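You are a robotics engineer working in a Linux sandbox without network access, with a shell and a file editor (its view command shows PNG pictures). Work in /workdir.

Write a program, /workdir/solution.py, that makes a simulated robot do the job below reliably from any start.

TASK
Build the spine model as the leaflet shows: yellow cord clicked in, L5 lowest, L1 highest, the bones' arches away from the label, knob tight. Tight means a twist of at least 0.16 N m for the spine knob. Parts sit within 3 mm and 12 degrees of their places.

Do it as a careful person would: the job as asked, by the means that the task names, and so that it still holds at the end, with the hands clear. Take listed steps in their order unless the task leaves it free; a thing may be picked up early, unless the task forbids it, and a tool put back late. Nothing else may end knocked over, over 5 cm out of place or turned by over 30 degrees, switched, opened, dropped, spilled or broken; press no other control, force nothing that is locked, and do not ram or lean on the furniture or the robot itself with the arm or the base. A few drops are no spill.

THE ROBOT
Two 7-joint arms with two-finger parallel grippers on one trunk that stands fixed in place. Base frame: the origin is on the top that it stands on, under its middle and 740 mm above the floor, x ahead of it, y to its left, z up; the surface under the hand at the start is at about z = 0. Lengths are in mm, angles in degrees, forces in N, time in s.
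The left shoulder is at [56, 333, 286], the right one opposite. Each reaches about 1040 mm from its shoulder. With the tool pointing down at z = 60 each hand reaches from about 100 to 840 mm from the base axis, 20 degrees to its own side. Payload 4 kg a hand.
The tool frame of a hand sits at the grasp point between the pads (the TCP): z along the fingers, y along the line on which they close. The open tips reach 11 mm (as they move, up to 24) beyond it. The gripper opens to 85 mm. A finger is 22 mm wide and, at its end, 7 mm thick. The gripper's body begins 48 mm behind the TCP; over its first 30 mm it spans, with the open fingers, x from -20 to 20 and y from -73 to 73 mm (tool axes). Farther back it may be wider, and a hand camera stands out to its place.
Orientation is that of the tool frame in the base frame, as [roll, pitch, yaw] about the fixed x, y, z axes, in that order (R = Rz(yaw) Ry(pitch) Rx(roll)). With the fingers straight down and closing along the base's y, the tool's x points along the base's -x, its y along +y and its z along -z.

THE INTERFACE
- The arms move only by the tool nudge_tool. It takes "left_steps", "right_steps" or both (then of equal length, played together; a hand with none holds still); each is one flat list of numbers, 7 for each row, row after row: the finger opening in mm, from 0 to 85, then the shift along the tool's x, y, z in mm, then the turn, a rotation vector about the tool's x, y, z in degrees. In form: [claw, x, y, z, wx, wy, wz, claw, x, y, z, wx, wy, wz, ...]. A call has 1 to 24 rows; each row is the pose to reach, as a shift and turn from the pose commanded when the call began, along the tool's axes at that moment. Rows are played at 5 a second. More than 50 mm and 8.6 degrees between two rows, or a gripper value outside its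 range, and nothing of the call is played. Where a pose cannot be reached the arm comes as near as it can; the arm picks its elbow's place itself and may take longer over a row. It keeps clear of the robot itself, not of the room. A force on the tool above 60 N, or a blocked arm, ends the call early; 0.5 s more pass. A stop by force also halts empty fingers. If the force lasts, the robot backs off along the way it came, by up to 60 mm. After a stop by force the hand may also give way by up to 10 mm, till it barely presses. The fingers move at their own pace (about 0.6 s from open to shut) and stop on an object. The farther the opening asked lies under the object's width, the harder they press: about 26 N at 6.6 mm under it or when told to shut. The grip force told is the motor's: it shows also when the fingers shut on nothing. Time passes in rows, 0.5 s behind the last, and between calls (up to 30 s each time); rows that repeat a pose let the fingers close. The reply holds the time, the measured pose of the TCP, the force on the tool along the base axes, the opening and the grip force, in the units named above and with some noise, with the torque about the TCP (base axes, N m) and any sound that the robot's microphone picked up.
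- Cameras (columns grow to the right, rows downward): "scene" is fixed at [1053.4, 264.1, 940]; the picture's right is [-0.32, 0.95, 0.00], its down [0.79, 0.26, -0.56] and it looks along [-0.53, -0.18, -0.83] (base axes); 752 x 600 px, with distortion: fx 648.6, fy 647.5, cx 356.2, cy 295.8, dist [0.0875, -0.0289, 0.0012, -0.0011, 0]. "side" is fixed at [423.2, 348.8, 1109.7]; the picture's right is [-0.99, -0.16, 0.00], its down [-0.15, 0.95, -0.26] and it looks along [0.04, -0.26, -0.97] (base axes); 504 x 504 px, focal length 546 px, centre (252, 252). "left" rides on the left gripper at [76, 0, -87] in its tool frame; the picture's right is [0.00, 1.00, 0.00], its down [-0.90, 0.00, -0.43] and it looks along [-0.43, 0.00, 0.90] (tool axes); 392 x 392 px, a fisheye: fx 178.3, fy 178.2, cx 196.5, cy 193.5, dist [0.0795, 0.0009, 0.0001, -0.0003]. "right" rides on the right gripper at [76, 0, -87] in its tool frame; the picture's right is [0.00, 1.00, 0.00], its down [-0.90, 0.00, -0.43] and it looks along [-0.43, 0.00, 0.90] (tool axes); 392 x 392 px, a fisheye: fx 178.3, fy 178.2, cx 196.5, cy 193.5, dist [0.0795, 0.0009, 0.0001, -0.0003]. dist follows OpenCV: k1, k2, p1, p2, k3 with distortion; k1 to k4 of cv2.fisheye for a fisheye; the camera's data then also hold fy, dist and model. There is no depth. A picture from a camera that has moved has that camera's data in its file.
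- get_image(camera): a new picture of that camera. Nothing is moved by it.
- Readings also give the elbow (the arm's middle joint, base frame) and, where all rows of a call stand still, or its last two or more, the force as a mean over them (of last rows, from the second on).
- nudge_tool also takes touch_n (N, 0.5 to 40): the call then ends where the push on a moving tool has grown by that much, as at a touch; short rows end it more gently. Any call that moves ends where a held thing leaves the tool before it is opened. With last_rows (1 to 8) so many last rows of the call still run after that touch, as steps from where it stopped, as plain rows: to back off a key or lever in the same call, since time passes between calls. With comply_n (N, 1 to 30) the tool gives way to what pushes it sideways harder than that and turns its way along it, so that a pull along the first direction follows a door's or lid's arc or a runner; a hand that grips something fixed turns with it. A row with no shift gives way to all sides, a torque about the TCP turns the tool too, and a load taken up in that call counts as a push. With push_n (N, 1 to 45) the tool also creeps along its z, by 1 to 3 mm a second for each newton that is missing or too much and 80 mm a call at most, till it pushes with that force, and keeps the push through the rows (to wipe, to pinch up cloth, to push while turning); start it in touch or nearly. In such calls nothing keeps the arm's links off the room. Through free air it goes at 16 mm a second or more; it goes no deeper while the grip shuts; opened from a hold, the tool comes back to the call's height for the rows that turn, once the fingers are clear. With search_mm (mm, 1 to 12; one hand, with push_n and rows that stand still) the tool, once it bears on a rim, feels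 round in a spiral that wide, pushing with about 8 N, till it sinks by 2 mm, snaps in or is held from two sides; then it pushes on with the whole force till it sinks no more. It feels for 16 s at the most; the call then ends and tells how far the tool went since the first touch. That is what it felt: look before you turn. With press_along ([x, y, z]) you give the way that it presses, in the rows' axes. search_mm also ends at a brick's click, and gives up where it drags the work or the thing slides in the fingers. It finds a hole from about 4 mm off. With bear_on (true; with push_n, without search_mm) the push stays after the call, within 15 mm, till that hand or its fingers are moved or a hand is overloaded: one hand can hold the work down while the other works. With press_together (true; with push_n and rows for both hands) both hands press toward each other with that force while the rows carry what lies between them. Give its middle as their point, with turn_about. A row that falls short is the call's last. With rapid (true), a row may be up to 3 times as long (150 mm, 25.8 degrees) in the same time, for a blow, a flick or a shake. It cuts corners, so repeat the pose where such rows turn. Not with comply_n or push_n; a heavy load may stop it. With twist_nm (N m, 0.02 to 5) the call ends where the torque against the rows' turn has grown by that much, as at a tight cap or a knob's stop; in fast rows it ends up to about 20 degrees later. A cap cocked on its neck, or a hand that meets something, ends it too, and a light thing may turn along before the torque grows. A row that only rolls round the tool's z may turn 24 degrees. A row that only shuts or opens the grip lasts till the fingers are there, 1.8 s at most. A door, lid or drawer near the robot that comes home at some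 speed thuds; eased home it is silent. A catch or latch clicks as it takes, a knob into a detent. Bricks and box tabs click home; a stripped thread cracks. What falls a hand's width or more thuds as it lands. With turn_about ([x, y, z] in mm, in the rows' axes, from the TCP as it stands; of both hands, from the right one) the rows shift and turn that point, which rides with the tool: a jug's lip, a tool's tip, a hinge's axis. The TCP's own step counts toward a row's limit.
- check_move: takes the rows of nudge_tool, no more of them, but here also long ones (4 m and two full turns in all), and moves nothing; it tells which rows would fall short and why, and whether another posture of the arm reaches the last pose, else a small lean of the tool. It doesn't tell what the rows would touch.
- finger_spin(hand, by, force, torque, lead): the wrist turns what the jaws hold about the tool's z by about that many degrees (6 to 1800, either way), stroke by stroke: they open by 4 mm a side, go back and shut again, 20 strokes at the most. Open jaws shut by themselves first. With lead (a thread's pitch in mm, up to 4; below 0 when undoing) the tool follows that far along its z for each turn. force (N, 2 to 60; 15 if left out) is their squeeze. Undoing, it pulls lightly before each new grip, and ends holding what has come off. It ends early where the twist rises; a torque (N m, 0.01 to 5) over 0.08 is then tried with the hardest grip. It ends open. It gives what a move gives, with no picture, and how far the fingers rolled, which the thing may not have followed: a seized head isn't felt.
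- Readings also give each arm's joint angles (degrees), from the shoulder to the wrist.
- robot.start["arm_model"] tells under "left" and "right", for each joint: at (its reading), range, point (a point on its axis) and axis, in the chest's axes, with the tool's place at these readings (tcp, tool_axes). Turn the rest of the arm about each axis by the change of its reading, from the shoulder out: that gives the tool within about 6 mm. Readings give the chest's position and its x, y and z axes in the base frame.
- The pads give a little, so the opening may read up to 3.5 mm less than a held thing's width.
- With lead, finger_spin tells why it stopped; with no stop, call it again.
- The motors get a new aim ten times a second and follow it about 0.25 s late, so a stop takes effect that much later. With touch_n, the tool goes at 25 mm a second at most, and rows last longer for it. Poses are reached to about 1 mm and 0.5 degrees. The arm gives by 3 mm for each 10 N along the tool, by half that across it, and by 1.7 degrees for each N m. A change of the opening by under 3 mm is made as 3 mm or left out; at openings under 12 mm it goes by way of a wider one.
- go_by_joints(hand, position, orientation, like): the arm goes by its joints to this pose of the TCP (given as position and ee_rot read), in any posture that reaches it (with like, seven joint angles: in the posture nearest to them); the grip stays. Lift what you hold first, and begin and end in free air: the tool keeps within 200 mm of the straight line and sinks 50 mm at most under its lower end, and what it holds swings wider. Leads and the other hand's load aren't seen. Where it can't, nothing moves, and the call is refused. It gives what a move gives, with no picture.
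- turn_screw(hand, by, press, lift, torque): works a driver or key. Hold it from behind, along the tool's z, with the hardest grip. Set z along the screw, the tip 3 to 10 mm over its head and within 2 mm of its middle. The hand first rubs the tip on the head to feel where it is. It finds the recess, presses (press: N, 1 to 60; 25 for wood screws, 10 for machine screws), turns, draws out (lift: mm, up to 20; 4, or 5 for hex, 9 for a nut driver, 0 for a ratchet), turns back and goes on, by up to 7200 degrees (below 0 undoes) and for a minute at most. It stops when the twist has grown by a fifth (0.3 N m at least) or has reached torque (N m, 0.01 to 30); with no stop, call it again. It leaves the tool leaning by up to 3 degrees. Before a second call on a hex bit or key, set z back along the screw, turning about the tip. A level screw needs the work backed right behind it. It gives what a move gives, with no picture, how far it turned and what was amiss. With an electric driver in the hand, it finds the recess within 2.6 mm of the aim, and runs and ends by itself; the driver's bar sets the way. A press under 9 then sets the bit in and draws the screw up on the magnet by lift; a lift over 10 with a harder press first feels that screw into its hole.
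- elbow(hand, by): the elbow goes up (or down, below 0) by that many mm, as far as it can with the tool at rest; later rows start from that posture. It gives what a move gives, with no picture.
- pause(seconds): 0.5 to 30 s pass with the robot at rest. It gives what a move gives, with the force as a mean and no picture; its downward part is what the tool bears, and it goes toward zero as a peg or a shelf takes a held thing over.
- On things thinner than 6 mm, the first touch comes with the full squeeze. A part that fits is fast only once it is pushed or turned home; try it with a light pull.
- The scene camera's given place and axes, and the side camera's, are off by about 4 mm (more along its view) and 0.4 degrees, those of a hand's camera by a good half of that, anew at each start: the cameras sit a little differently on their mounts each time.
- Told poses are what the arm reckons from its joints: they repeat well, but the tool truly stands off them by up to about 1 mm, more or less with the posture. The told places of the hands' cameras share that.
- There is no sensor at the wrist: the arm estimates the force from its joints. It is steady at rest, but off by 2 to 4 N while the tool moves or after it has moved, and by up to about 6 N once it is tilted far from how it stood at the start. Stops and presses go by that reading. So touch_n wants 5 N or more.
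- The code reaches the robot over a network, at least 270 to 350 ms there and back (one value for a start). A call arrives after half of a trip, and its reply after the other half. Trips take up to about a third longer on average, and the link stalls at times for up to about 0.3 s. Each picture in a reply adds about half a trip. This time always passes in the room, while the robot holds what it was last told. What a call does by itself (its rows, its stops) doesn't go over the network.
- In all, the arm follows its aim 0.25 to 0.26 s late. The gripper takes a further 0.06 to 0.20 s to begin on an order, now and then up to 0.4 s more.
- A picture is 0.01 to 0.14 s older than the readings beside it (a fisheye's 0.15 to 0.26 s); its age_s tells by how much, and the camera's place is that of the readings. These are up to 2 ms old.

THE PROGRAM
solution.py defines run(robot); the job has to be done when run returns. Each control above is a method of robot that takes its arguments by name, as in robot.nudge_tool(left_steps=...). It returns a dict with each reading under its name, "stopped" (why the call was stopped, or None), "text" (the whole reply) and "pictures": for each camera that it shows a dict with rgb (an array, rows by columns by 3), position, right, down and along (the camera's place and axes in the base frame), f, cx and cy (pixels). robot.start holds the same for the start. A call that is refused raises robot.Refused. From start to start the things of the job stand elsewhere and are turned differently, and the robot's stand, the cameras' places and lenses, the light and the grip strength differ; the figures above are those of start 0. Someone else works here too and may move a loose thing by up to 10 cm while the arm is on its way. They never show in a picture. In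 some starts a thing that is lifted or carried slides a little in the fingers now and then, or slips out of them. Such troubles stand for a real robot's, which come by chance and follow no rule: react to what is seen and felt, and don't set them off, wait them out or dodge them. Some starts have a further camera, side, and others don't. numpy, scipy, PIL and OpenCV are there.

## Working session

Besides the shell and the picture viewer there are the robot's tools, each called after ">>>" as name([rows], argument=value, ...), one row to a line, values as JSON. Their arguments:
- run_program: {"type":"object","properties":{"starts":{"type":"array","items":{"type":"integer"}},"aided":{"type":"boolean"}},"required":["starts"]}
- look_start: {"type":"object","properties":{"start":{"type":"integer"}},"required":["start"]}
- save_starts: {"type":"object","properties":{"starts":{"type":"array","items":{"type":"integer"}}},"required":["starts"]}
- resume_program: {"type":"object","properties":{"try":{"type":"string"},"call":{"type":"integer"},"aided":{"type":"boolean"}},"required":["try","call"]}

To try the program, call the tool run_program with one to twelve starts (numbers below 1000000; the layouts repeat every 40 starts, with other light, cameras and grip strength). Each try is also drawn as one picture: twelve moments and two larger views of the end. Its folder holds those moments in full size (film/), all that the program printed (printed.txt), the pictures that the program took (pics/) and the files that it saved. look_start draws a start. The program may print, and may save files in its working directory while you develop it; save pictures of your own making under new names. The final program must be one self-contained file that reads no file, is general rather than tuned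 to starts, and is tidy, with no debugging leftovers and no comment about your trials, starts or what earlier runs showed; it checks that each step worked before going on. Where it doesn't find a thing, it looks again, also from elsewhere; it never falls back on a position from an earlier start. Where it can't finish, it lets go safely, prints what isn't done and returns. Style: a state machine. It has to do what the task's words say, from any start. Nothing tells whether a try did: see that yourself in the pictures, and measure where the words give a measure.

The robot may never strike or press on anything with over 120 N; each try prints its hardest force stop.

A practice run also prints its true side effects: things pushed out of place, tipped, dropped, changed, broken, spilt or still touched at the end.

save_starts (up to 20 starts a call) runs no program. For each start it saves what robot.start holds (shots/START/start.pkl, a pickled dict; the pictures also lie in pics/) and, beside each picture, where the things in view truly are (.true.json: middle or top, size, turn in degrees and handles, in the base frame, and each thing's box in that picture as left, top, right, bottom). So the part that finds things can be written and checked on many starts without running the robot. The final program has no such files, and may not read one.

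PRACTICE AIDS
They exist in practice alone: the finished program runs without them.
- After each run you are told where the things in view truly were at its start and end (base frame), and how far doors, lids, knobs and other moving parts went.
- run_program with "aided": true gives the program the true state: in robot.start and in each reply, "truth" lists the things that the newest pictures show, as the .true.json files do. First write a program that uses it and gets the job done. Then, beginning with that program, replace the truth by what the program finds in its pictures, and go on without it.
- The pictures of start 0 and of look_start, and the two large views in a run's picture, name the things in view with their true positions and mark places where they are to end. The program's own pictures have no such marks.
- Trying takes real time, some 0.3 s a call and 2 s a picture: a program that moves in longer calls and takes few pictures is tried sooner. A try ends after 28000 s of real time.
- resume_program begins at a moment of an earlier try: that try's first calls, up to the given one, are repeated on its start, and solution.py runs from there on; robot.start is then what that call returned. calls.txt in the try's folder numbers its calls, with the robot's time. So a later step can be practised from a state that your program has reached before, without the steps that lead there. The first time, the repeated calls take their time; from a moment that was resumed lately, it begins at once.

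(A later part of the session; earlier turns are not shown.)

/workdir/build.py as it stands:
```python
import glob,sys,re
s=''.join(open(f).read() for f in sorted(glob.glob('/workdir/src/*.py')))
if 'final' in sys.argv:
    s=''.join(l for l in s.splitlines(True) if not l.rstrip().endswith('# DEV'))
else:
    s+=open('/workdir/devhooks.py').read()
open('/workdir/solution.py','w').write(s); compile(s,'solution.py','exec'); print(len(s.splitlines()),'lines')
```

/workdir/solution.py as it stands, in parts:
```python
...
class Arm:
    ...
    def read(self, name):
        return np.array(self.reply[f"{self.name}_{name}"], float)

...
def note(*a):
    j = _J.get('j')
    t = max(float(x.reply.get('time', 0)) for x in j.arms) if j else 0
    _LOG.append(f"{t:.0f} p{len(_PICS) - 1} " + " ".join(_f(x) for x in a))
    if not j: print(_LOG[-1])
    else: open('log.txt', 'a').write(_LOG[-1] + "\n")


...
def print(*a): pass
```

>>> run_program(starts=[11209,35810,71051,123453,161614,246815,352016,487217], aided=true)

```text
start 11209: the program ran to its end; ended at 3916 s after 984 calls; force stops 0; side effects: spine l5 was dropped, not set down; spine sacrum was dropped, not set down; picture: runs/049_start11209/film.png
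truly, at the start (base frame, mm): spine stand middle [239.0, 213.0, 121.0], turned 22.0 degrees; sacrum middle [515.0, -51.0, 18.0], turned 3.0 degrees; spinal disc middle [398.0, 87.0, 5.0], turned 81.0 degrees; vertebra middle [796.0, 201.0, 15.0], turned -59.0 degrees; spinal disc middle [443.0, 175.0, 5.0], turned -153.0 degrees; vertebra middle [761.0, -10.0, 15.0], turned -162.0 degrees; spinal disc middle [228.0, -223.0, 5.0], turned 70.0 degrees; vertebra middle [499.0, 60.0, 15.0], turned 63.0 degrees; spinal disc middle [661.0, 117.0, 5.0], turned -4.0 degrees; vertebra middle [629.0, -99.0, 15.0], turned 172.0 degrees; spinal disc middle [422.0, -111.0, 5.0], turned 124.0 degrees; vertebra middle [903.0, 57.0, 15.0], turned -169.0 degrees; spinal disc middle [225.0, -9.0, 5.0], turned -103.0 degrees; yellow nerve cord middle [305.0, 49.0, 96.0], turned -72.0 degrees; spine knob middle [252.0, -71.0, 8.0], turned 13.0 degrees; leaflet middle [651.0, -267.0, 133.0], turned 179.0 degrees
truly, at the end (base frame, mm): spine stand middle [239.0, 213.0, 121.0], turned 22.0 degrees; sacrum middle [335.0, 164.0, 18.0], turned 22.0 degrees; spinal disc middle [439.0, 109.0, 5.0], turned -167.0 degrees; vertebra middle [129.0, 53.0, 15.0], turned 166.0 degrees; spinal disc middle [469.0, 181.0, 5.0], turned -98.0 degrees; vertebra middle [761.0, -10.0, 15.0], turned -162.0 degrees; spinal disc middle [228.0, -223.0, 5.0], turned 70.0 degrees; vertebra middle [426.0, 212.0, 15.0], turned -49.0 degrees; spinal disc middle [661.0, 117.0, 5.0], turned -4.0 degrees; vertebra middle [629.0, -99.0, 15.0], turned 172.0 degrees; spinal disc middle [422.0, -111.0, 5.0], turned 124.0 degrees; vertebra middle [903.0, 57.0, 15.0], turned -169.0 degrees; spinal disc middle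 [225.0, -9.0, 5.0], turned -103.0 degrees; yellow nerve cord middle [305.0, 49.0, 96.0], turned -72.0 degrees; spine knob middle [247.0, 292.0, 15.0], turned -7.0 degrees; muscle stimulator middle [295.0, -790.0, 37.0], turned 0.0 degrees

start 35810: the program ran to its end; ended at 4364 s after 675 calls; force stops 0; side effects: none; picture: runs/049_start35810/film.png
truly, at the start (base frame, mm): spine stand middle [440.0, 30.0, 121.0], turned 180.0 degrees; sacrum middle [374.0, -105.0, 18.0], turned 110.0 degrees; spinal disc middle [234.0, 178.0, 5.0], turned 53.0 degrees; vertebra middle [499.0, 170.0, 15.0], turned 78.0 degrees; spinal disc middle [216.0, -18.0, 5.0], turned -176.0 degrees; vertebra middle [584.0, 41.0, 15.0], turned -12.0 degrees; spinal disc middle [328.0, 8.0, 5.0], turned 29.0 degrees; vertebra middle [660.0, 217.0, 15.0], turned 121.0 degrees; spinal disc middle [67.0, 88.0, 5.0], turned 136.0 degrees; vertebra middle [572.0, -82.0, 15.0], turned -89.0 degrees; spinal disc middle [282.0, -114.0, 5.0], turned -129.0 degrees; vertebra middle [772.0, -120.0, 15.0], turned -103.0 degrees; spinal disc middle [322.0, 117.0, 5.0], turned 49.0 degrees; yellow nerve cord middle [139.0, -36.0, 96.0], turned -70.0 degrees; spine knob middle [244.0, 89.0, 8.0], turned -91.0 degrees; cord block middle [139.0, -36.0, 16.0], turned -160.0 degrees
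truly, at the end (base frame, mm): spine stand middle [439.0, 30.0, 121.0], turned 178.0 degrees; sacrum middle [497.0, -185.0, 18.0], turned 179.0 degrees; spinal disc middle [234.0, 178.0, 5.0], turned 53.0 degrees; vertebra middle [559.0, 148.0, 15.0], turned -158.0 degrees; spinal disc middle [216.0, -18.0, 5.0], turned -176.0 degrees; vertebra middle [584.0, 40.0, 15.0], turned -11.0 degrees; spinal disc middle [310.0, 20.0, 5.0], turned 10.0 degrees; vertebra middle [532.0, 76.0, 15.0], turned -179.0 degrees; spinal disc middle [67.0, 88.0, 5.0], turned 136.0 degrees; vertebra middle [572.0, -82.0, 15.0], turned -89.0 degrees; spinal disc middle [282.0, -114.0, 5.0], turned -129.0 degrees; vertebra middle [772.0, -120.0, 15.0], turned -103.0 degrees; spinal disc middle [321.0, 118.0, 5.0], turned 50.0 degrees; yellow nerve cord middle [139.0, -36.0, 96.0], turned -70.0 degrees; spine knob middle [463.0, 211.0, 8.0], turned -124.0 degrees; muscle stimulator middle [245.0, -790.0, 37.0], turned 0.0 degrees

start 71051: the program ran to its end; ended at 6036 s after 1082 calls; force stops 0; side effects: spine l5 was dropped, not set down; spine sacrum was dropped, not set down; picture: runs/049_start71051/film.png
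truly, at the start (base frame, mm): spine stand middle [443.0, 164.0, 121.0], turned 139.0 degrees; sacrum middle [308.0, -205.0, 18.0], turned -94.0 degrees; spinal disc middle [308.0, 203.0, 5.0], turned -43.0 degrees; vertebra middle [873.0, 131.0, 15.0], turned -22.0 degrees; spinal disc middle [343.0, 15.0, 5.0], turned -173.0 degrees; vertebra middle [612.0, 218.0, 15.0], turned -82.0 degrees; spinal disc middle [182.0, 217.0, 5.0], turned 10.0 degrees; vertebra middle [518.0, -5.0, 15.0], turned 54.0 degrees; spinal disc middle [307.0, -99.0, 5.0], turned -144.0 degrees; vertebra middle [683.0, -36.0, 15.0], turned 30.0 degrees; spinal disc middle [175.0, 71.0, 5.0], turned 63.0 degrees; vertebra middle [816.0, -41.0, 15.0], turned -12.0 degrees; spinal disc middle [303.0, 129.0, 5.0], turned -163.0 degrees; yellow nerve cord middle [218.0, -58.0, 96.0], turned -85.0 degrees; spine knob middle [119.0, -71.0, 8.0], turned -13.0 degrees; leaflet middle [663.0, -253.0, 133.0], turned 172.0 degrees
truly, at the end (base frame, mm): spine stand middle [442.0, 164.0, 121.0], turned 135.0 degrees; sacrum middle [633.0, 165.0, 18.0], turned 123.0 degrees; spinal disc middle [489.0, -6.0, 5.0], turned 91.0 degrees; vertebra middle [556.0, 204.0, 15.0], turned 66.0 degrees; spinal disc middle [364.0, -14.0, 5.0], turned -110.0 degrees; vertebra middle [632.0, 261.0, 15.0], turned -40.0 degrees; spinal disc middle [182.0, 217.0, 5.0], turned 10.0 degrees; vertebra middle [541.0, 20.0, 15.0], turned 140.0 degrees; spinal disc middle [307.0, -99.0, 5.0], turned -144.0 degrees; vertebra middle [683.0, -36.0, 15.0], turned 30.0 degrees; spinal disc middle [175.0, 71.0, 5.0], turned 63.0 degrees; vertebra middle [816.0, -41.0, 15.0], turned -12.0 degrees; spinal disc middle [303.0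, 129.0, 5.0], turned -163.0 degrees; yellow nerve cord middle [218.0, -58.0, 96.0], turned -85.0 degrees; spine knob middle [385.0, 248.0, 8.0], turned -114.0 degrees; muscle stimulator middle [245.0, -790.0, 37.0], turned 0.0 degrees

start 123453: the program ran to its end; ended at 4398 s after 1067 calls; force stops 0; side effects: spine sacrum was dropped, not set down; spine l5 was dropped, not set down; picture: runs/049_start123453/film.png
truly, at the start (base frame, mm): spine stand middle [472.0, 34.0, 121.0], turned 177.0 degrees; sacrum middle [325.0, -55.0, 18.0], turned 176.0 degrees; spinal disc middle [254.0, 161.0, 5.0], turned 83.0 degrees; vertebra middle [709.0, 146.0, 15.0], turned -163.0 degrees; spinal disc middle [321.0, 27.0, 5.0], turned 91.0 degrees; vertebra middle [749.0, -59.0, 15.0], turned -153.0 degrees; spinal disc middle [325.0, -150.0, 5.0], turned -155.0 degrees; vertebra middle [529.0, 214.0, 15.0], turned -25.0 degrees; spinal disc middle [159.0, 141.0, 5.0], turned -129.0 degrees; vertebra middle [626.0, -22.0, 15.0], turned 169.0 degrees; spinal disc middle [508.0, -162.0, 5.0], turned -94.0 degrees; vertebra middle [885.0, 56.0, 15.0], turned -179.0 degrees; spinal disc middle [364.0, 161.0, 5.0], turned -7.0 degrees; yellow nerve cord middle [226.0, -87.0, 96.0], turned -118.0 degrees; spine knob middle [256.0, 89.0, 8.0], turned -1.0 degrees; leaflet middle [819.0, -246.0, 133.0], turned -175.0 degrees
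truly, at the end (base frame, mm): spine stand middle [472.0, 34.0, 121.0], turned 177.0 degrees; sacrum middle [343.0, -43.0, 18.0], turned 180.0 degrees; spinal disc middle [254.0, 161.0, 5.0], turned 83.0 degrees; vertebra middle [688.0, 118.0, 15.0], turned 176.0 degrees; spinal disc middle [465.0, 193.0, 5.0], turned 10.0 degrees; vertebra middle [749.0, -59.0, 15.0], turned -153.0 degrees; spinal disc middle [325.0, -150.0, 5.0], turned -155.0 degrees; vertebra middle [323.0, 318.0, 15.0], turned 3.0 degrees; spinal disc middle [159.0, 141.0, 5.0], turned -129.0 degrees; vertebra middle [626.0, -22.0, 15.0], turned 169.0 degrees; spinal disc middle [508.0, -162.0, 5.0], turned -94.0 degrees; vertebra middle [885.0, 56.0, 15.0], turned -179.0 degrees; spinal disc middle [372.0, 160.0, 5.0], turned -10.0 degrees; yellow nerve cord middle [226.0, -87.0, 96.0], turned -118.0 degrees; spine knob middle [373.0, 163.0, 17.0], turned -50.0 degrees; muscle stimulator middle [295.0, -790.0, 37.0], turned 0.0 degrees

start 161614: the program ran to its end; ended at 4012 s after 868 calls; force stops 0; side effects: none; picture: runs/049_start161614/film.png
truly, at the start (base frame, mm): spine stand middle [418.0, 12.0, 121.0], turned 177.0 degrees; sacrum middle [305.0, -123.0, 18.0], turned -124.0 degrees; spinal disc middle [224.0, 203.0, 5.0], turned 52.0 degrees; vertebra middle [492.0, 278.0, 15.0], turned 1.0 degrees; spinal disc middle [391.0, 215.0, 5.0], turned 148.0 degrees; vertebra middle [716.0, 74.0, 15.0], turned 179.0 degrees; spinal disc middle [220.0, -162.0, 5.0], turned 86.0 degrees; vertebra middle [562.0, 117.0, 15.0], turned 161.0 degrees; spinal disc middle [418.0, -192.0, 5.0], turned -155.0 degrees; vertebra middle [609.0, -44.0, 15.0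], turned 153.0 degrees; spinal disc middle [392.0, 110.0, 5.0], turned 1.0 degrees; vertebra middle [755.0, -53.0, 15.0], turned -54.0 degrees; spinal disc middle [104.0, 5.0, 5.0], turned 108.0 degrees; yellow nerve cord middle [244.0, 51.0, 96.0], turned -83.0 degrees; spine knob middle [313.0, 153.0, 8.0], turned 136.0 degrees; cord block middle [244.0, 51.0, 16.0], turned -173.0 degrees
truly, at the end (base frame, mm): spine stand middle [418.0, 12.0, 121.0], turned 177.0 degrees; sacrum middle [311.0, -104.0, 18.0], turned -95.0 degrees; spinal disc middle [224.0, 203.0, 5.0], turned 52.0 degrees; vertebra middle [496.0, 229.0, 15.0], turned -155.0 degrees; spinal disc middle [391.0, 215.0, 5.0], turned 148.0 degrees; vertebra middle [716.0, 74.0, 15.0], turned 179.0 degrees; spinal disc middle [220.0, -162.0, 5.0], turned 86.0 degrees; vertebra middle [524.0, 105.0, 15.0], turned -153.0 degrees; spinal disc middle [418.0, -192.0, 5.0], turned -155.0 degrees; vertebra middle [609.0, -44.0, 15.0], turned 153.0 degrees; spinal disc middle [390.0, 132.0, 5.0], turned 9.0 degrees; vertebra middle [755.0, -53.0, 15.0], turned -54.0 degrees; spinal disc middle [104.0, 5.0, 5.0], turned 108.0 degrees; yellow nerve cord middle [243.0, 51.0, 96.0], turned -83.0 degrees; spine knob middle [278.0, 108.0, 15.0], turned -24.0 degrees; muscle stimulator middle [245.0, -790.0, 37.0], turned 0.0 degrees

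start 246815: the program ran to its end; ended at 6264 s after 1225 calls; force stops 0; side effects: spine l5 was dropped, not set down; spine sacrum was dropped, not set down; picture: runs/049_start246815/film.png
truly, at the start (base frame, mm): spine stand middle [437.0, 22.0, 121.0], turned 176.0 degrees; sacrum middle [247.0, 264.0, 18.0], turned -172.0 degrees; spinal disc middle [443.0, 181.0, 5.0], turned -104.0 degrees; vertebra middle [733.0, 78.0, 15.0], turned 83.0 degrees; spinal disc middle [190.0, 82.0, 5.0], turned 126.0 degrees; vertebra middle [742.0, -50.0, 15.0], turned -132.0 degrees; spinal disc middle [474.0, -93.0, 5.0], turned 37.0 degrees; vertebra middle [607.0, 104.0, 15.0], turned 173.0 degrees; spinal disc middle [241.0, -192.0, 5.0], turned 26.0 degrees; vertebra middle [597.0, -39.0, 15.0], turned -68.0 degrees; spinal disc middle [302.0, 144.0, 5.0], turned 172.0 degrees; vertebra middle [875.0, 115.0, 15.0], turned -81.0 degrees; spinal disc middle [319.0, -60.0, 5.0], turned 87.0 degrees; yellow nerve cord middle [164.0, -39.0, 96.0], turned -115.0 degrees; spine knob middle [240.0, 12.0, 8.0], turned -49.0 degrees; leaflet middle [699.0, -283.0, 133.0], turned -179.0 degrees
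truly, at the end (base frame, mm): spine stand middle [436.0, 23.0, 121.0], turned 170.0 degrees; sacrum middle [343.0, 105.0, 18.0], turned 35.0 degrees; spinal disc middle [443.0, 181.0, 5.0], turned -104.0 degrees; vertebra middle [517.0, 144.0, 15.0], turned -156.0 degrees; spinal disc middle [190.0, 82.0, 5.0], turned 126.0 degrees; vertebra middle [742.0, -50.0, 15.0], turned -132.0 degrees; spinal disc middle [415.0, -106.0, 5.0], turned -43.0 degrees; vertebra middle [487.0, 83.0, 24.0], turned -123.0 degrees; spinal disc middle [241.0, -192.0, 5.0], turned 26.0 degrees; vertebra middle [597.0, -39.0, 15.0], turned -68.0 degrees; spinal disc middle [308.0, 141.0, 5.0], turned 171.0 degrees; vertebra middle [875.0, 115.0, 15.0], turned -81.0 degrees; spinal disc middle [319.0, -60.0, 5.0], turned 87.0 degrees; yellow nerve cord middle [164.0, -39.0, 96.0], turned -115.0 degrees; spine knob middle [186.0, -425.0, 14.0], turned -91.0 degrees; muscle stimulator middle [245.0, -790.0, 37.0], turned 0.0 degrees

start 352016: the program ran to its end; ended at 8284 s after 1420 calls; force stops 0; side effects: none; picture: runs/049_start352016/film.png
truly, at the start (base frame, mm): spine stand middle [427.0, 0.0, 121.0], turned 179.0 degrees; sacrum middle [87.0, 213.0, 18.0], turned 177.0 degrees; spinal disc middle [172.0, 193.0, 5.0], turned -78.0 degrees; vertebra middle [519.0, 200.0, 15.0], turned 36.0 degrees; spinal disc middle [107.0, -114.0, 5.0], turned -97.0 degrees; vertebra middle [619.0, -88.0, 15.0], turned 151.0 degrees; spinal disc middle [289.0, -174.0, 5.0], turned 139.0 degrees; vertebra middle [683.0, 177.0, 15.0], turned -14.0 degrees; spinal disc middle [304.0, 45.0, 5.0], turned 77.0 degrees; vertebra middle [588.0, 55.0, 15.0],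 turned -3.0 degrees; spinal disc middle [407.0, -173.0, 5.0], turned 48.0 degrees; vertebra middle [880.0, 19.0, 15.0], turned -163.0 degrees; spinal disc middle [396.0, 153.0, 5.0], turned -56.0 degrees; yellow nerve cord middle [201.0, -172.0, 96.0], turned -59.0 degrees; spine knob middle [122.0, 7.0, 8.0], turned -81.0 degrees; cord block middle [201.0, -172.0, 16.0], turned -149.0 degrees
truly, at the end (base frame, mm): spine stand middle [426.0, -1.0, 121.0], turned 176.0 degrees; sacrum middle [253.0, -55.0, 18.0], turned 157.0 degrees; spinal disc middle [172.0, 193.0, 5.0], turned -78.0 degrees; vertebra middle [437.0, 185.0, 20.0], turned -169.0 degrees; spinal disc middle [107.0, -114.0, 5.0], turned -97.0 degrees; vertebra middle [619.0, -88.0, 15.0], turned 151.0 degrees; spinal disc middle [289.0, -174.0, 5.0], turned 139.0 degrees; vertebra middle [408.0, 92.0, 15.0], turned -132.0 degrees; spinal disc middle [353.0, -101.0, 5.0], turned -27.0 degrees; vertebra middle [588.0, 55.0, 15.0], turned -3.0 degrees; spinal disc middle [407.0, -173.0, 5.0], turned 48.0 degrees; vertebra middle [880.0, 19.0, 15.0], turned -163.0 degrees; spinal disc middle [442.0, 198.0, 5.0], turned -54.0 degrees; yellow nerve cord middle [201.0, -172.0, 96.0], turned -59.0 degrees; spine knob middle [412.0, -16.0, 28.0], turned -13.0 degrees; muscle stimulator middle [245.0, -790.0, 37.0], turned 0.0 degrees

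start 487217: the program ran to its end; ended at 3969 s after 1374 calls; force stops 0; side effects: spine l5 was dropped, not set down; spine sacrum was dropped, not set down; picture: runs/049_start487217/film.png
truly, at the start (base frame, mm): spine stand middle [394.0, 31.0, 121.0], turned -179.0 degrees; sacrum middle [364.0, -240.0, 18.0], turned -145.0 degrees; spinal disc middle [451.0, -138.0, 5.0], turned 49.0 degrees; vertebra middle [702.0, 53.0, 15.0], turned -44.0 degrees; spinal disc middle [116.0, 205.0, 5.0], turned 162.0 degrees; vertebra middle [722.0, -100.0, 15.0], turned 109.0 degrees; spinal disc middle [217.0, 77.0, 5.0], turned 2.0 degrees; vertebra middle [448.0, 198.0, 15.0], turned 9.0 degrees; spinal disc middle [569.0, 7.0, 5.0], turned 43.0 degrees; vertebra middle [574.0, 151.0, 15.0], turned 4.0 degrees; spinal disc middle [384.0, -118.0, 5.0], turned -81.0 degrees; vertebra middle [782.0, 193.0, 15.0], turned 20.0 degrees; spinal disc middle [138.0, 20.0, 5.0], turned -41.0 degrees; yellow nerve cord middle [264.0, -114.0, 96.0], turned -75.0 degrees; spine knob middle [105.0, -119.0, 8.0], turned 45.0 degrees; cord block middle [264.0, -114.0, 16.0], turned -165.0 degrees
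truly, at the end (base frame, mm): spine stand middle [394.0, 31.0, 121.0], turned -179.0 degrees; sacrum middle [593.0, 301.0, 18.0], turned 55.0 degrees; spinal disc middle [451.0, -138.0, 5.0], turned 49.0 degrees; vertebra middle [555.0, -107.0, 15.0], turned -134.0 degrees; spinal disc middle [116.0, 205.0, 5.0], turned 162.0 degrees; vertebra middle [722.0, -100.0, 15.0], turned 109.0 degrees; spinal disc middle [217.0, 77.0, 5.0], turned 2.0 degrees; vertebra middle [431.0, 196.0, 37.0], turned 137.0 degrees; spinal disc middle [569.0, 7.0, 5.0], turned 43.0 degrees; vertebra middle [577.0, 158.0, 15.0], turned 3.0 degrees; spinal disc middle [568.0, 78.0, 5.0], turned -45.0 degrees; vertebra middle [782.0, 193.0, 15.0], turned 20.0 degrees; spinal disc middle [138.0, 20.0, 5.0], turned -41.0 degrees; yellow nerve cord middle [264.0, -114.0, 96.0], turned -75.0 degrees; spine knob middle [322.0, 185.0, 8.0], turned 78.0 degrees; muscle stimulator middle [245.0, -790.0, 37.0], turned 0.0 degrees
```

```bash
cd /workdir; python build.py final; grep -c "DEV\|note(" solution.py; awk 'length>120' solution.py | wc -l; grep -h "BUG" runs/049_*/log.txt | cut -c1-200 | head -5; grep -h "RESULT" runs/049_*/log.txt | awk '{n=$4; if (n ~ /^L/) n="vertebra"; print n, $5}' | sort | uniq -c; grep -h "SETBACK" runs/049_*/log.txt | cut -d' ' -f4- | sed 's/L[0-9]/L/; s/[0-9.]* mm/N mm/' | cut -c1-90 | sort | uniq -c | sort -rn | head -24; grep -c "on end" runs/049_*/log.txt; grep -h "shares" runs/049_*/log.txt | cut -d' ' -f4- | tr '\n' ';'
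```

```text
1965 lines
0
0
      1 disc FAILED
     15 disc picked
      7 knob FAILED
     15 knob picked
     16 sacrum picked
      3 vertebra FAILED
     29 vertebra picked
     86 carry test release 
     32 tighten the knob does not get tight 
     25 choose the knob is not to be seen 
     15 choose the L is out of reach 
      8 approach the L is not where it was 
      5 pick the hand met something at the L 
      4 pick the hand met something at the disc 
      4 check the L is not in its place 
      2 pick the hand met something at the sacrum 
      2 pick the disc has slipped from the fingers 
      2 pick the L has slipped from the fingers 
      2 check the sacrum is not in its place 
      2 check the disc is not in its place 
      1 set_down something is in the way of setting the L down 
      1 pick the sacrum has slipped from the fingers 
      1 pick the knob has slipped from the fingers 
      1 approach the knob is not where it was 
runs/049_start11209/log.txt:0
runs/049_start123453/log.txt:2
runs/049_start161614/log.txt:1
runs/049_start246815/log.txt:1
runs/049_start352016/log.txt:0
runs/049_start35810/log.txt:0
runs/049_start487217/log.txt:2
runs/049_start71051/log.txt:4
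(0.44 None) 0.86;(0.39 None) 0.73;(0.31 None) 0.80;(None 0.62) None;(0.33 None) 0.84;(0.50 0.32) None;(0.38 None) 0.84;(0.35 None) 0.87;(0.36 None) 0.81;(0.33 None) 0.81;(None 0.66) None;(0.35 None) 0.85;(0.85 None) None;(0.86 None) None;(0.89 None) None;(0.85 0.39) None;(0.36 None) 0.87;(None 0.69) None;(0.82 None) None;(0.33 None) 0.76;
```

```bash
cd /workdir; wc -l solution.py; python -c "import ast;ast.parse(open('solution.py').read());print('ok')"; grep -n "DEV\|open(" solution.py | head; diff <(cat final_046.py) solution.py | head -150
```

```text
1965 solution.py
ok
50c50
<     """A tool pose. The camera looks along yaw; a positive tilt swings the fingers that way."""
---
>     """A tool pose. The camera looks along yaw; a positive tilt swings the fingers that way, a bank to the side."""
52,54c52,54
<     def __init__(self, p, yaw, tilt=0.0):
<         self.p, self.yaw, self.tilt = np.array(p, float), float(yaw), float(tilt)
<         self.R = turn("z", yaw) @ turn("y", -tilt) @ FINGERS_DOWN
---
>     def __init__(self, p, yaw, tilt=0.0, bank=0.0):
>         self.p, self.yaw, self.tilt, self.bank = np.array(p, float), float(yaw), float(tilt), float(bank)
>         self.R = turn("z", yaw) @ turn("x", bank) @ turn("y", -tilt) @ FINGERS_DOWN
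57c57,60
<         return Pose(self.p + shift, self.yaw, self.tilt)
---
>         return Pose(self.p + shift, self.yaw, self.tilt, self.bank)
> 
>     def banked(self, bank):
>         return Pose(self.p, self.yaw, self.tilt, bank)
59a63
>         """The pose at that height, with both fingers level."""
73,75c77,80
<     n = int(np.ceil(max(np.linalg.norm(b.p - a.p) / step, np.hypot(b.yaw - a.yaw, b.tilt - a.tilt) / 8.2, 1)))
<     return [Pose(a.p + t * (b.p - a.p), a.yaw + t * (b.yaw - a.yaw), a.tilt + t * (b.tilt - a.tilt))
<             for t in np.arange(1, n + 1) / n]
---
>     angles = np.array([a.yaw, a.tilt, a.bank])
>     change = [b.yaw, b.tilt, b.bank] - angles
>     n = int(np.ceil(max(np.linalg.norm(b.p - a.p) / step, np.linalg.norm(change) / 8.2, 1)))
>     return [Pose(a.p + t * (b.p - a.p), *(angles + t * change)) for t in np.arange(1, n + 1) / n]
106,107c111,112
<         roll = 165 - self.read("joint angles")[6]
<         self.pose = pose_like(p, self.R, bearing(p - self.shoulder) + self.sign * roll)
---
>         roll, bank = 165 - self.read("joint angles")[6], np.degrees(np.arcsin(self.R[2, 1]))
>         self.pose = pose_like(p, self.R, bearing(p - self.shoulder) + self.sign * roll).banked(bank * (abs(bank) > 3))
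534a540
>     overturned = False
593c599,600
< class OverturnedVertebra(Vertebra):
---
> class UpendedVertebra(Vertebra):
>     overturned = True
613c620,621
< class OverturnedSacrum(Sacrum):
---
> class UpendedSacrum(Sacrum):
>     overturned = True
622a631,646
> class SidelongSacrum(Shape):
>     """The sacrum on its side. Its origin is under its middle and its base faces +y."""
> 
>     name, height, radius, overturned = "sacrum", 55.0, 45.0, True
>     solid = np.concatenate([ring(width, depth, z, power=2.5, count=32)[:, [0, 2, 1]] + 27 * UP
>                             for width, depth, z in ((52, 49, 18), (90, 55.4, -12.5), (80, 55.4, -18))])
>     probes = [("pale", 1.0, mirrored((7, 11, 50), (18, 11, 44), (10, -11, 53), (25, -10, 47), (37, -12, 37)))]
>     around = mirrored((54, -12, 0), (44, 12, 0), (20, 27, 0), (12, -27, 0), (35, -27, 0))
> 
>     def outline(self, eye, held):
>         flat = (self.solid - eye)[:, :2] / (eye[2] - self.solid[:, 2:])
>         points = self.solid[cv2.convexHull(flat.astype(np.float32), returnPoints=False).ravel()]
>         tangents = np.roll(points, -1, axis=0) - np.roll(points, 1, axis=0)
>         return points, (points - 27 * UP) / 30, tangents / np.linalg.norm(tangents, axis=1, keepdims=True)
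> 
> 
694a719
> UPENDED_SACRUM, SIDELONG_SACRUM = UpendedSacrum(), SidelongSacrum()
698c723,724
< OVERTURNED = dict(zip([SACRUM] + VERTEBRAE, [OverturnedSacrum()] + [OverturnedVertebra(*level) for level in LEVELS]))
---
> OVERTURNED = {SACRUM: [UPENDED_SACRUM, SIDELONG_SACRUM],
>               **{vertebra: [UpendedVertebra(*level)] for vertebra, level in zip(VERTEBRAE, LEVELS)}}
728,731d753
<     def overturned(self):
<         return self.shape in OVERTURNED.values()
< 
<     @property
873,875c895,900
<     """A bone's place where a near picture shows it lying upside down, or else None. upright: its fit, if any."""
<     shape = OVERTURNED[thing.shape]
<     fit = measure(picture, Thing(shape, thing.place))
---
>     """The bone as it lies where a near picture shows that it is not on its base, or else None.
> 
>     upright: its fit as an upright bone, if there is one."""
>     fits = {shape: measure(picture, Thing(shape, Place(thing.centre() - shape.middle)), 14)
>             for shape in OVERTURNED[thing.shape]}
>     shape, fit = max(fits.items(), key=lambda entry: entry[1].share if entry[1] else 0)
879,881c904,907
<         return fit.place if fit.share > max(0.6, upright.share + 0.1 if upright else 0) else None
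<     better = tip_misfit(picture, thing.shape, fit.place) - tip_misfit(picture, shape, fit.place)
<     return fit.place if better > 0.3 else None
---
>         better = fit.share > max(0.42, upright.share + 0.1 if upright else 0)
>     else:
>         better = tip_misfit(picture, shape, fit.place) < tip_misfit(picture, thing.shape, fit.place) - 0.3
>     return Thing(shape, fit.place) if better else None
1188c1214,1216
<     if shape is OVERTURNED[SACRUM]:
---
>     if shape is SIDELONG_SACRUM:
>         return [Grip((0, 0, 38), yaw, 36, 27, 50, slack=4) for yaw in (0, 180)]
>     if shape is UPENDED_SACRUM:
1190c1218
<     if thing.overturned:
---
>     if shape.overturned:
1211a1240,1241
>     elif shape is SIDELONG_SACRUM:
>         handles = [((0, 0, 38), 0, 40, 27, 66, 9)]
1213c1243
<         handles = [((0, 11, 10), 0, 62, 2, 82, 10) if thing.overturned else ((0, 11, 28), 0, 62, 12, 82, 10)]
---
>         handles = [((0, 11, 10), 0, 62, 2, 82, 10) if shape.overturned else ((0, 11, 28), 0, 62, 12, 82, 10)]
1309,1310c1339,1340
<         if self.fetch or self.thing.overturned:
<             goals = islice(goals_on_table(layout, arms, self) if self.fetch else goals_on_end(layout, self), 3)
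---
>         if self.fetch or shape.overturned:
>             goals = islice(goals_on_table(layout, arms, self) if self.fetch else goals_for_tipping(layout, self), 3)
1322c1352
<         if self.fetch or self.thing.overturned:
---
>         if self.fetch or self.thing.shape.overturned:
1380c1410
<     obstacles, upset = layout.obstacles(thing), thing.fallen or thing.overturned
---
>     obstacles, upset = layout.obstacles(thing), thing.fallen or thing.shape.overturned
1396,1398c1426,1433
< def drawn_back(pose):
<     """Where the hand ends once it has tipped a part that stood on end."""
<     return pose.moved(-70 * heading(pose.yaw) - 24 * UP)
---
> def tipping(plan, pose):
>     """The hand's poses over, at and after setting an overturned part down so that it comes to lie on its base.
> 
>     The sidelong sacrum is leaned past its balance; a part that stands on end swivels between the pads."""
>     if plan.thing.shape is SIDELONG_SACRUM:
>         pose = pose.banked(-47 * np.cos(np.radians(plan.grip.yaw)))
>         return [pose.moved(LIFT * UP), pose, pose.back(HOVER)]
>     return [pose.moved(LIFT * UP), pose, pose.moved(-70 * heading(pose.yaw) - 24 * UP)]
1401,1402c1436,1437
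< def goals_on_end(layout, plan):
<     """The hand's poses that stand an overturned part on its far end, with room for tipping it onto its base."""
---
> def goals_for_tipping(layout, plan):
>     """The hand's poses that hold an overturned part on its side or its far end, with room for tipping it."""
1403a1439
>     ahead, z, tilt = (0, 44, 0) if thing.shape is SIDELONG_SACRUM else (40, 60, 45)
1407,1408c1443,1445
```

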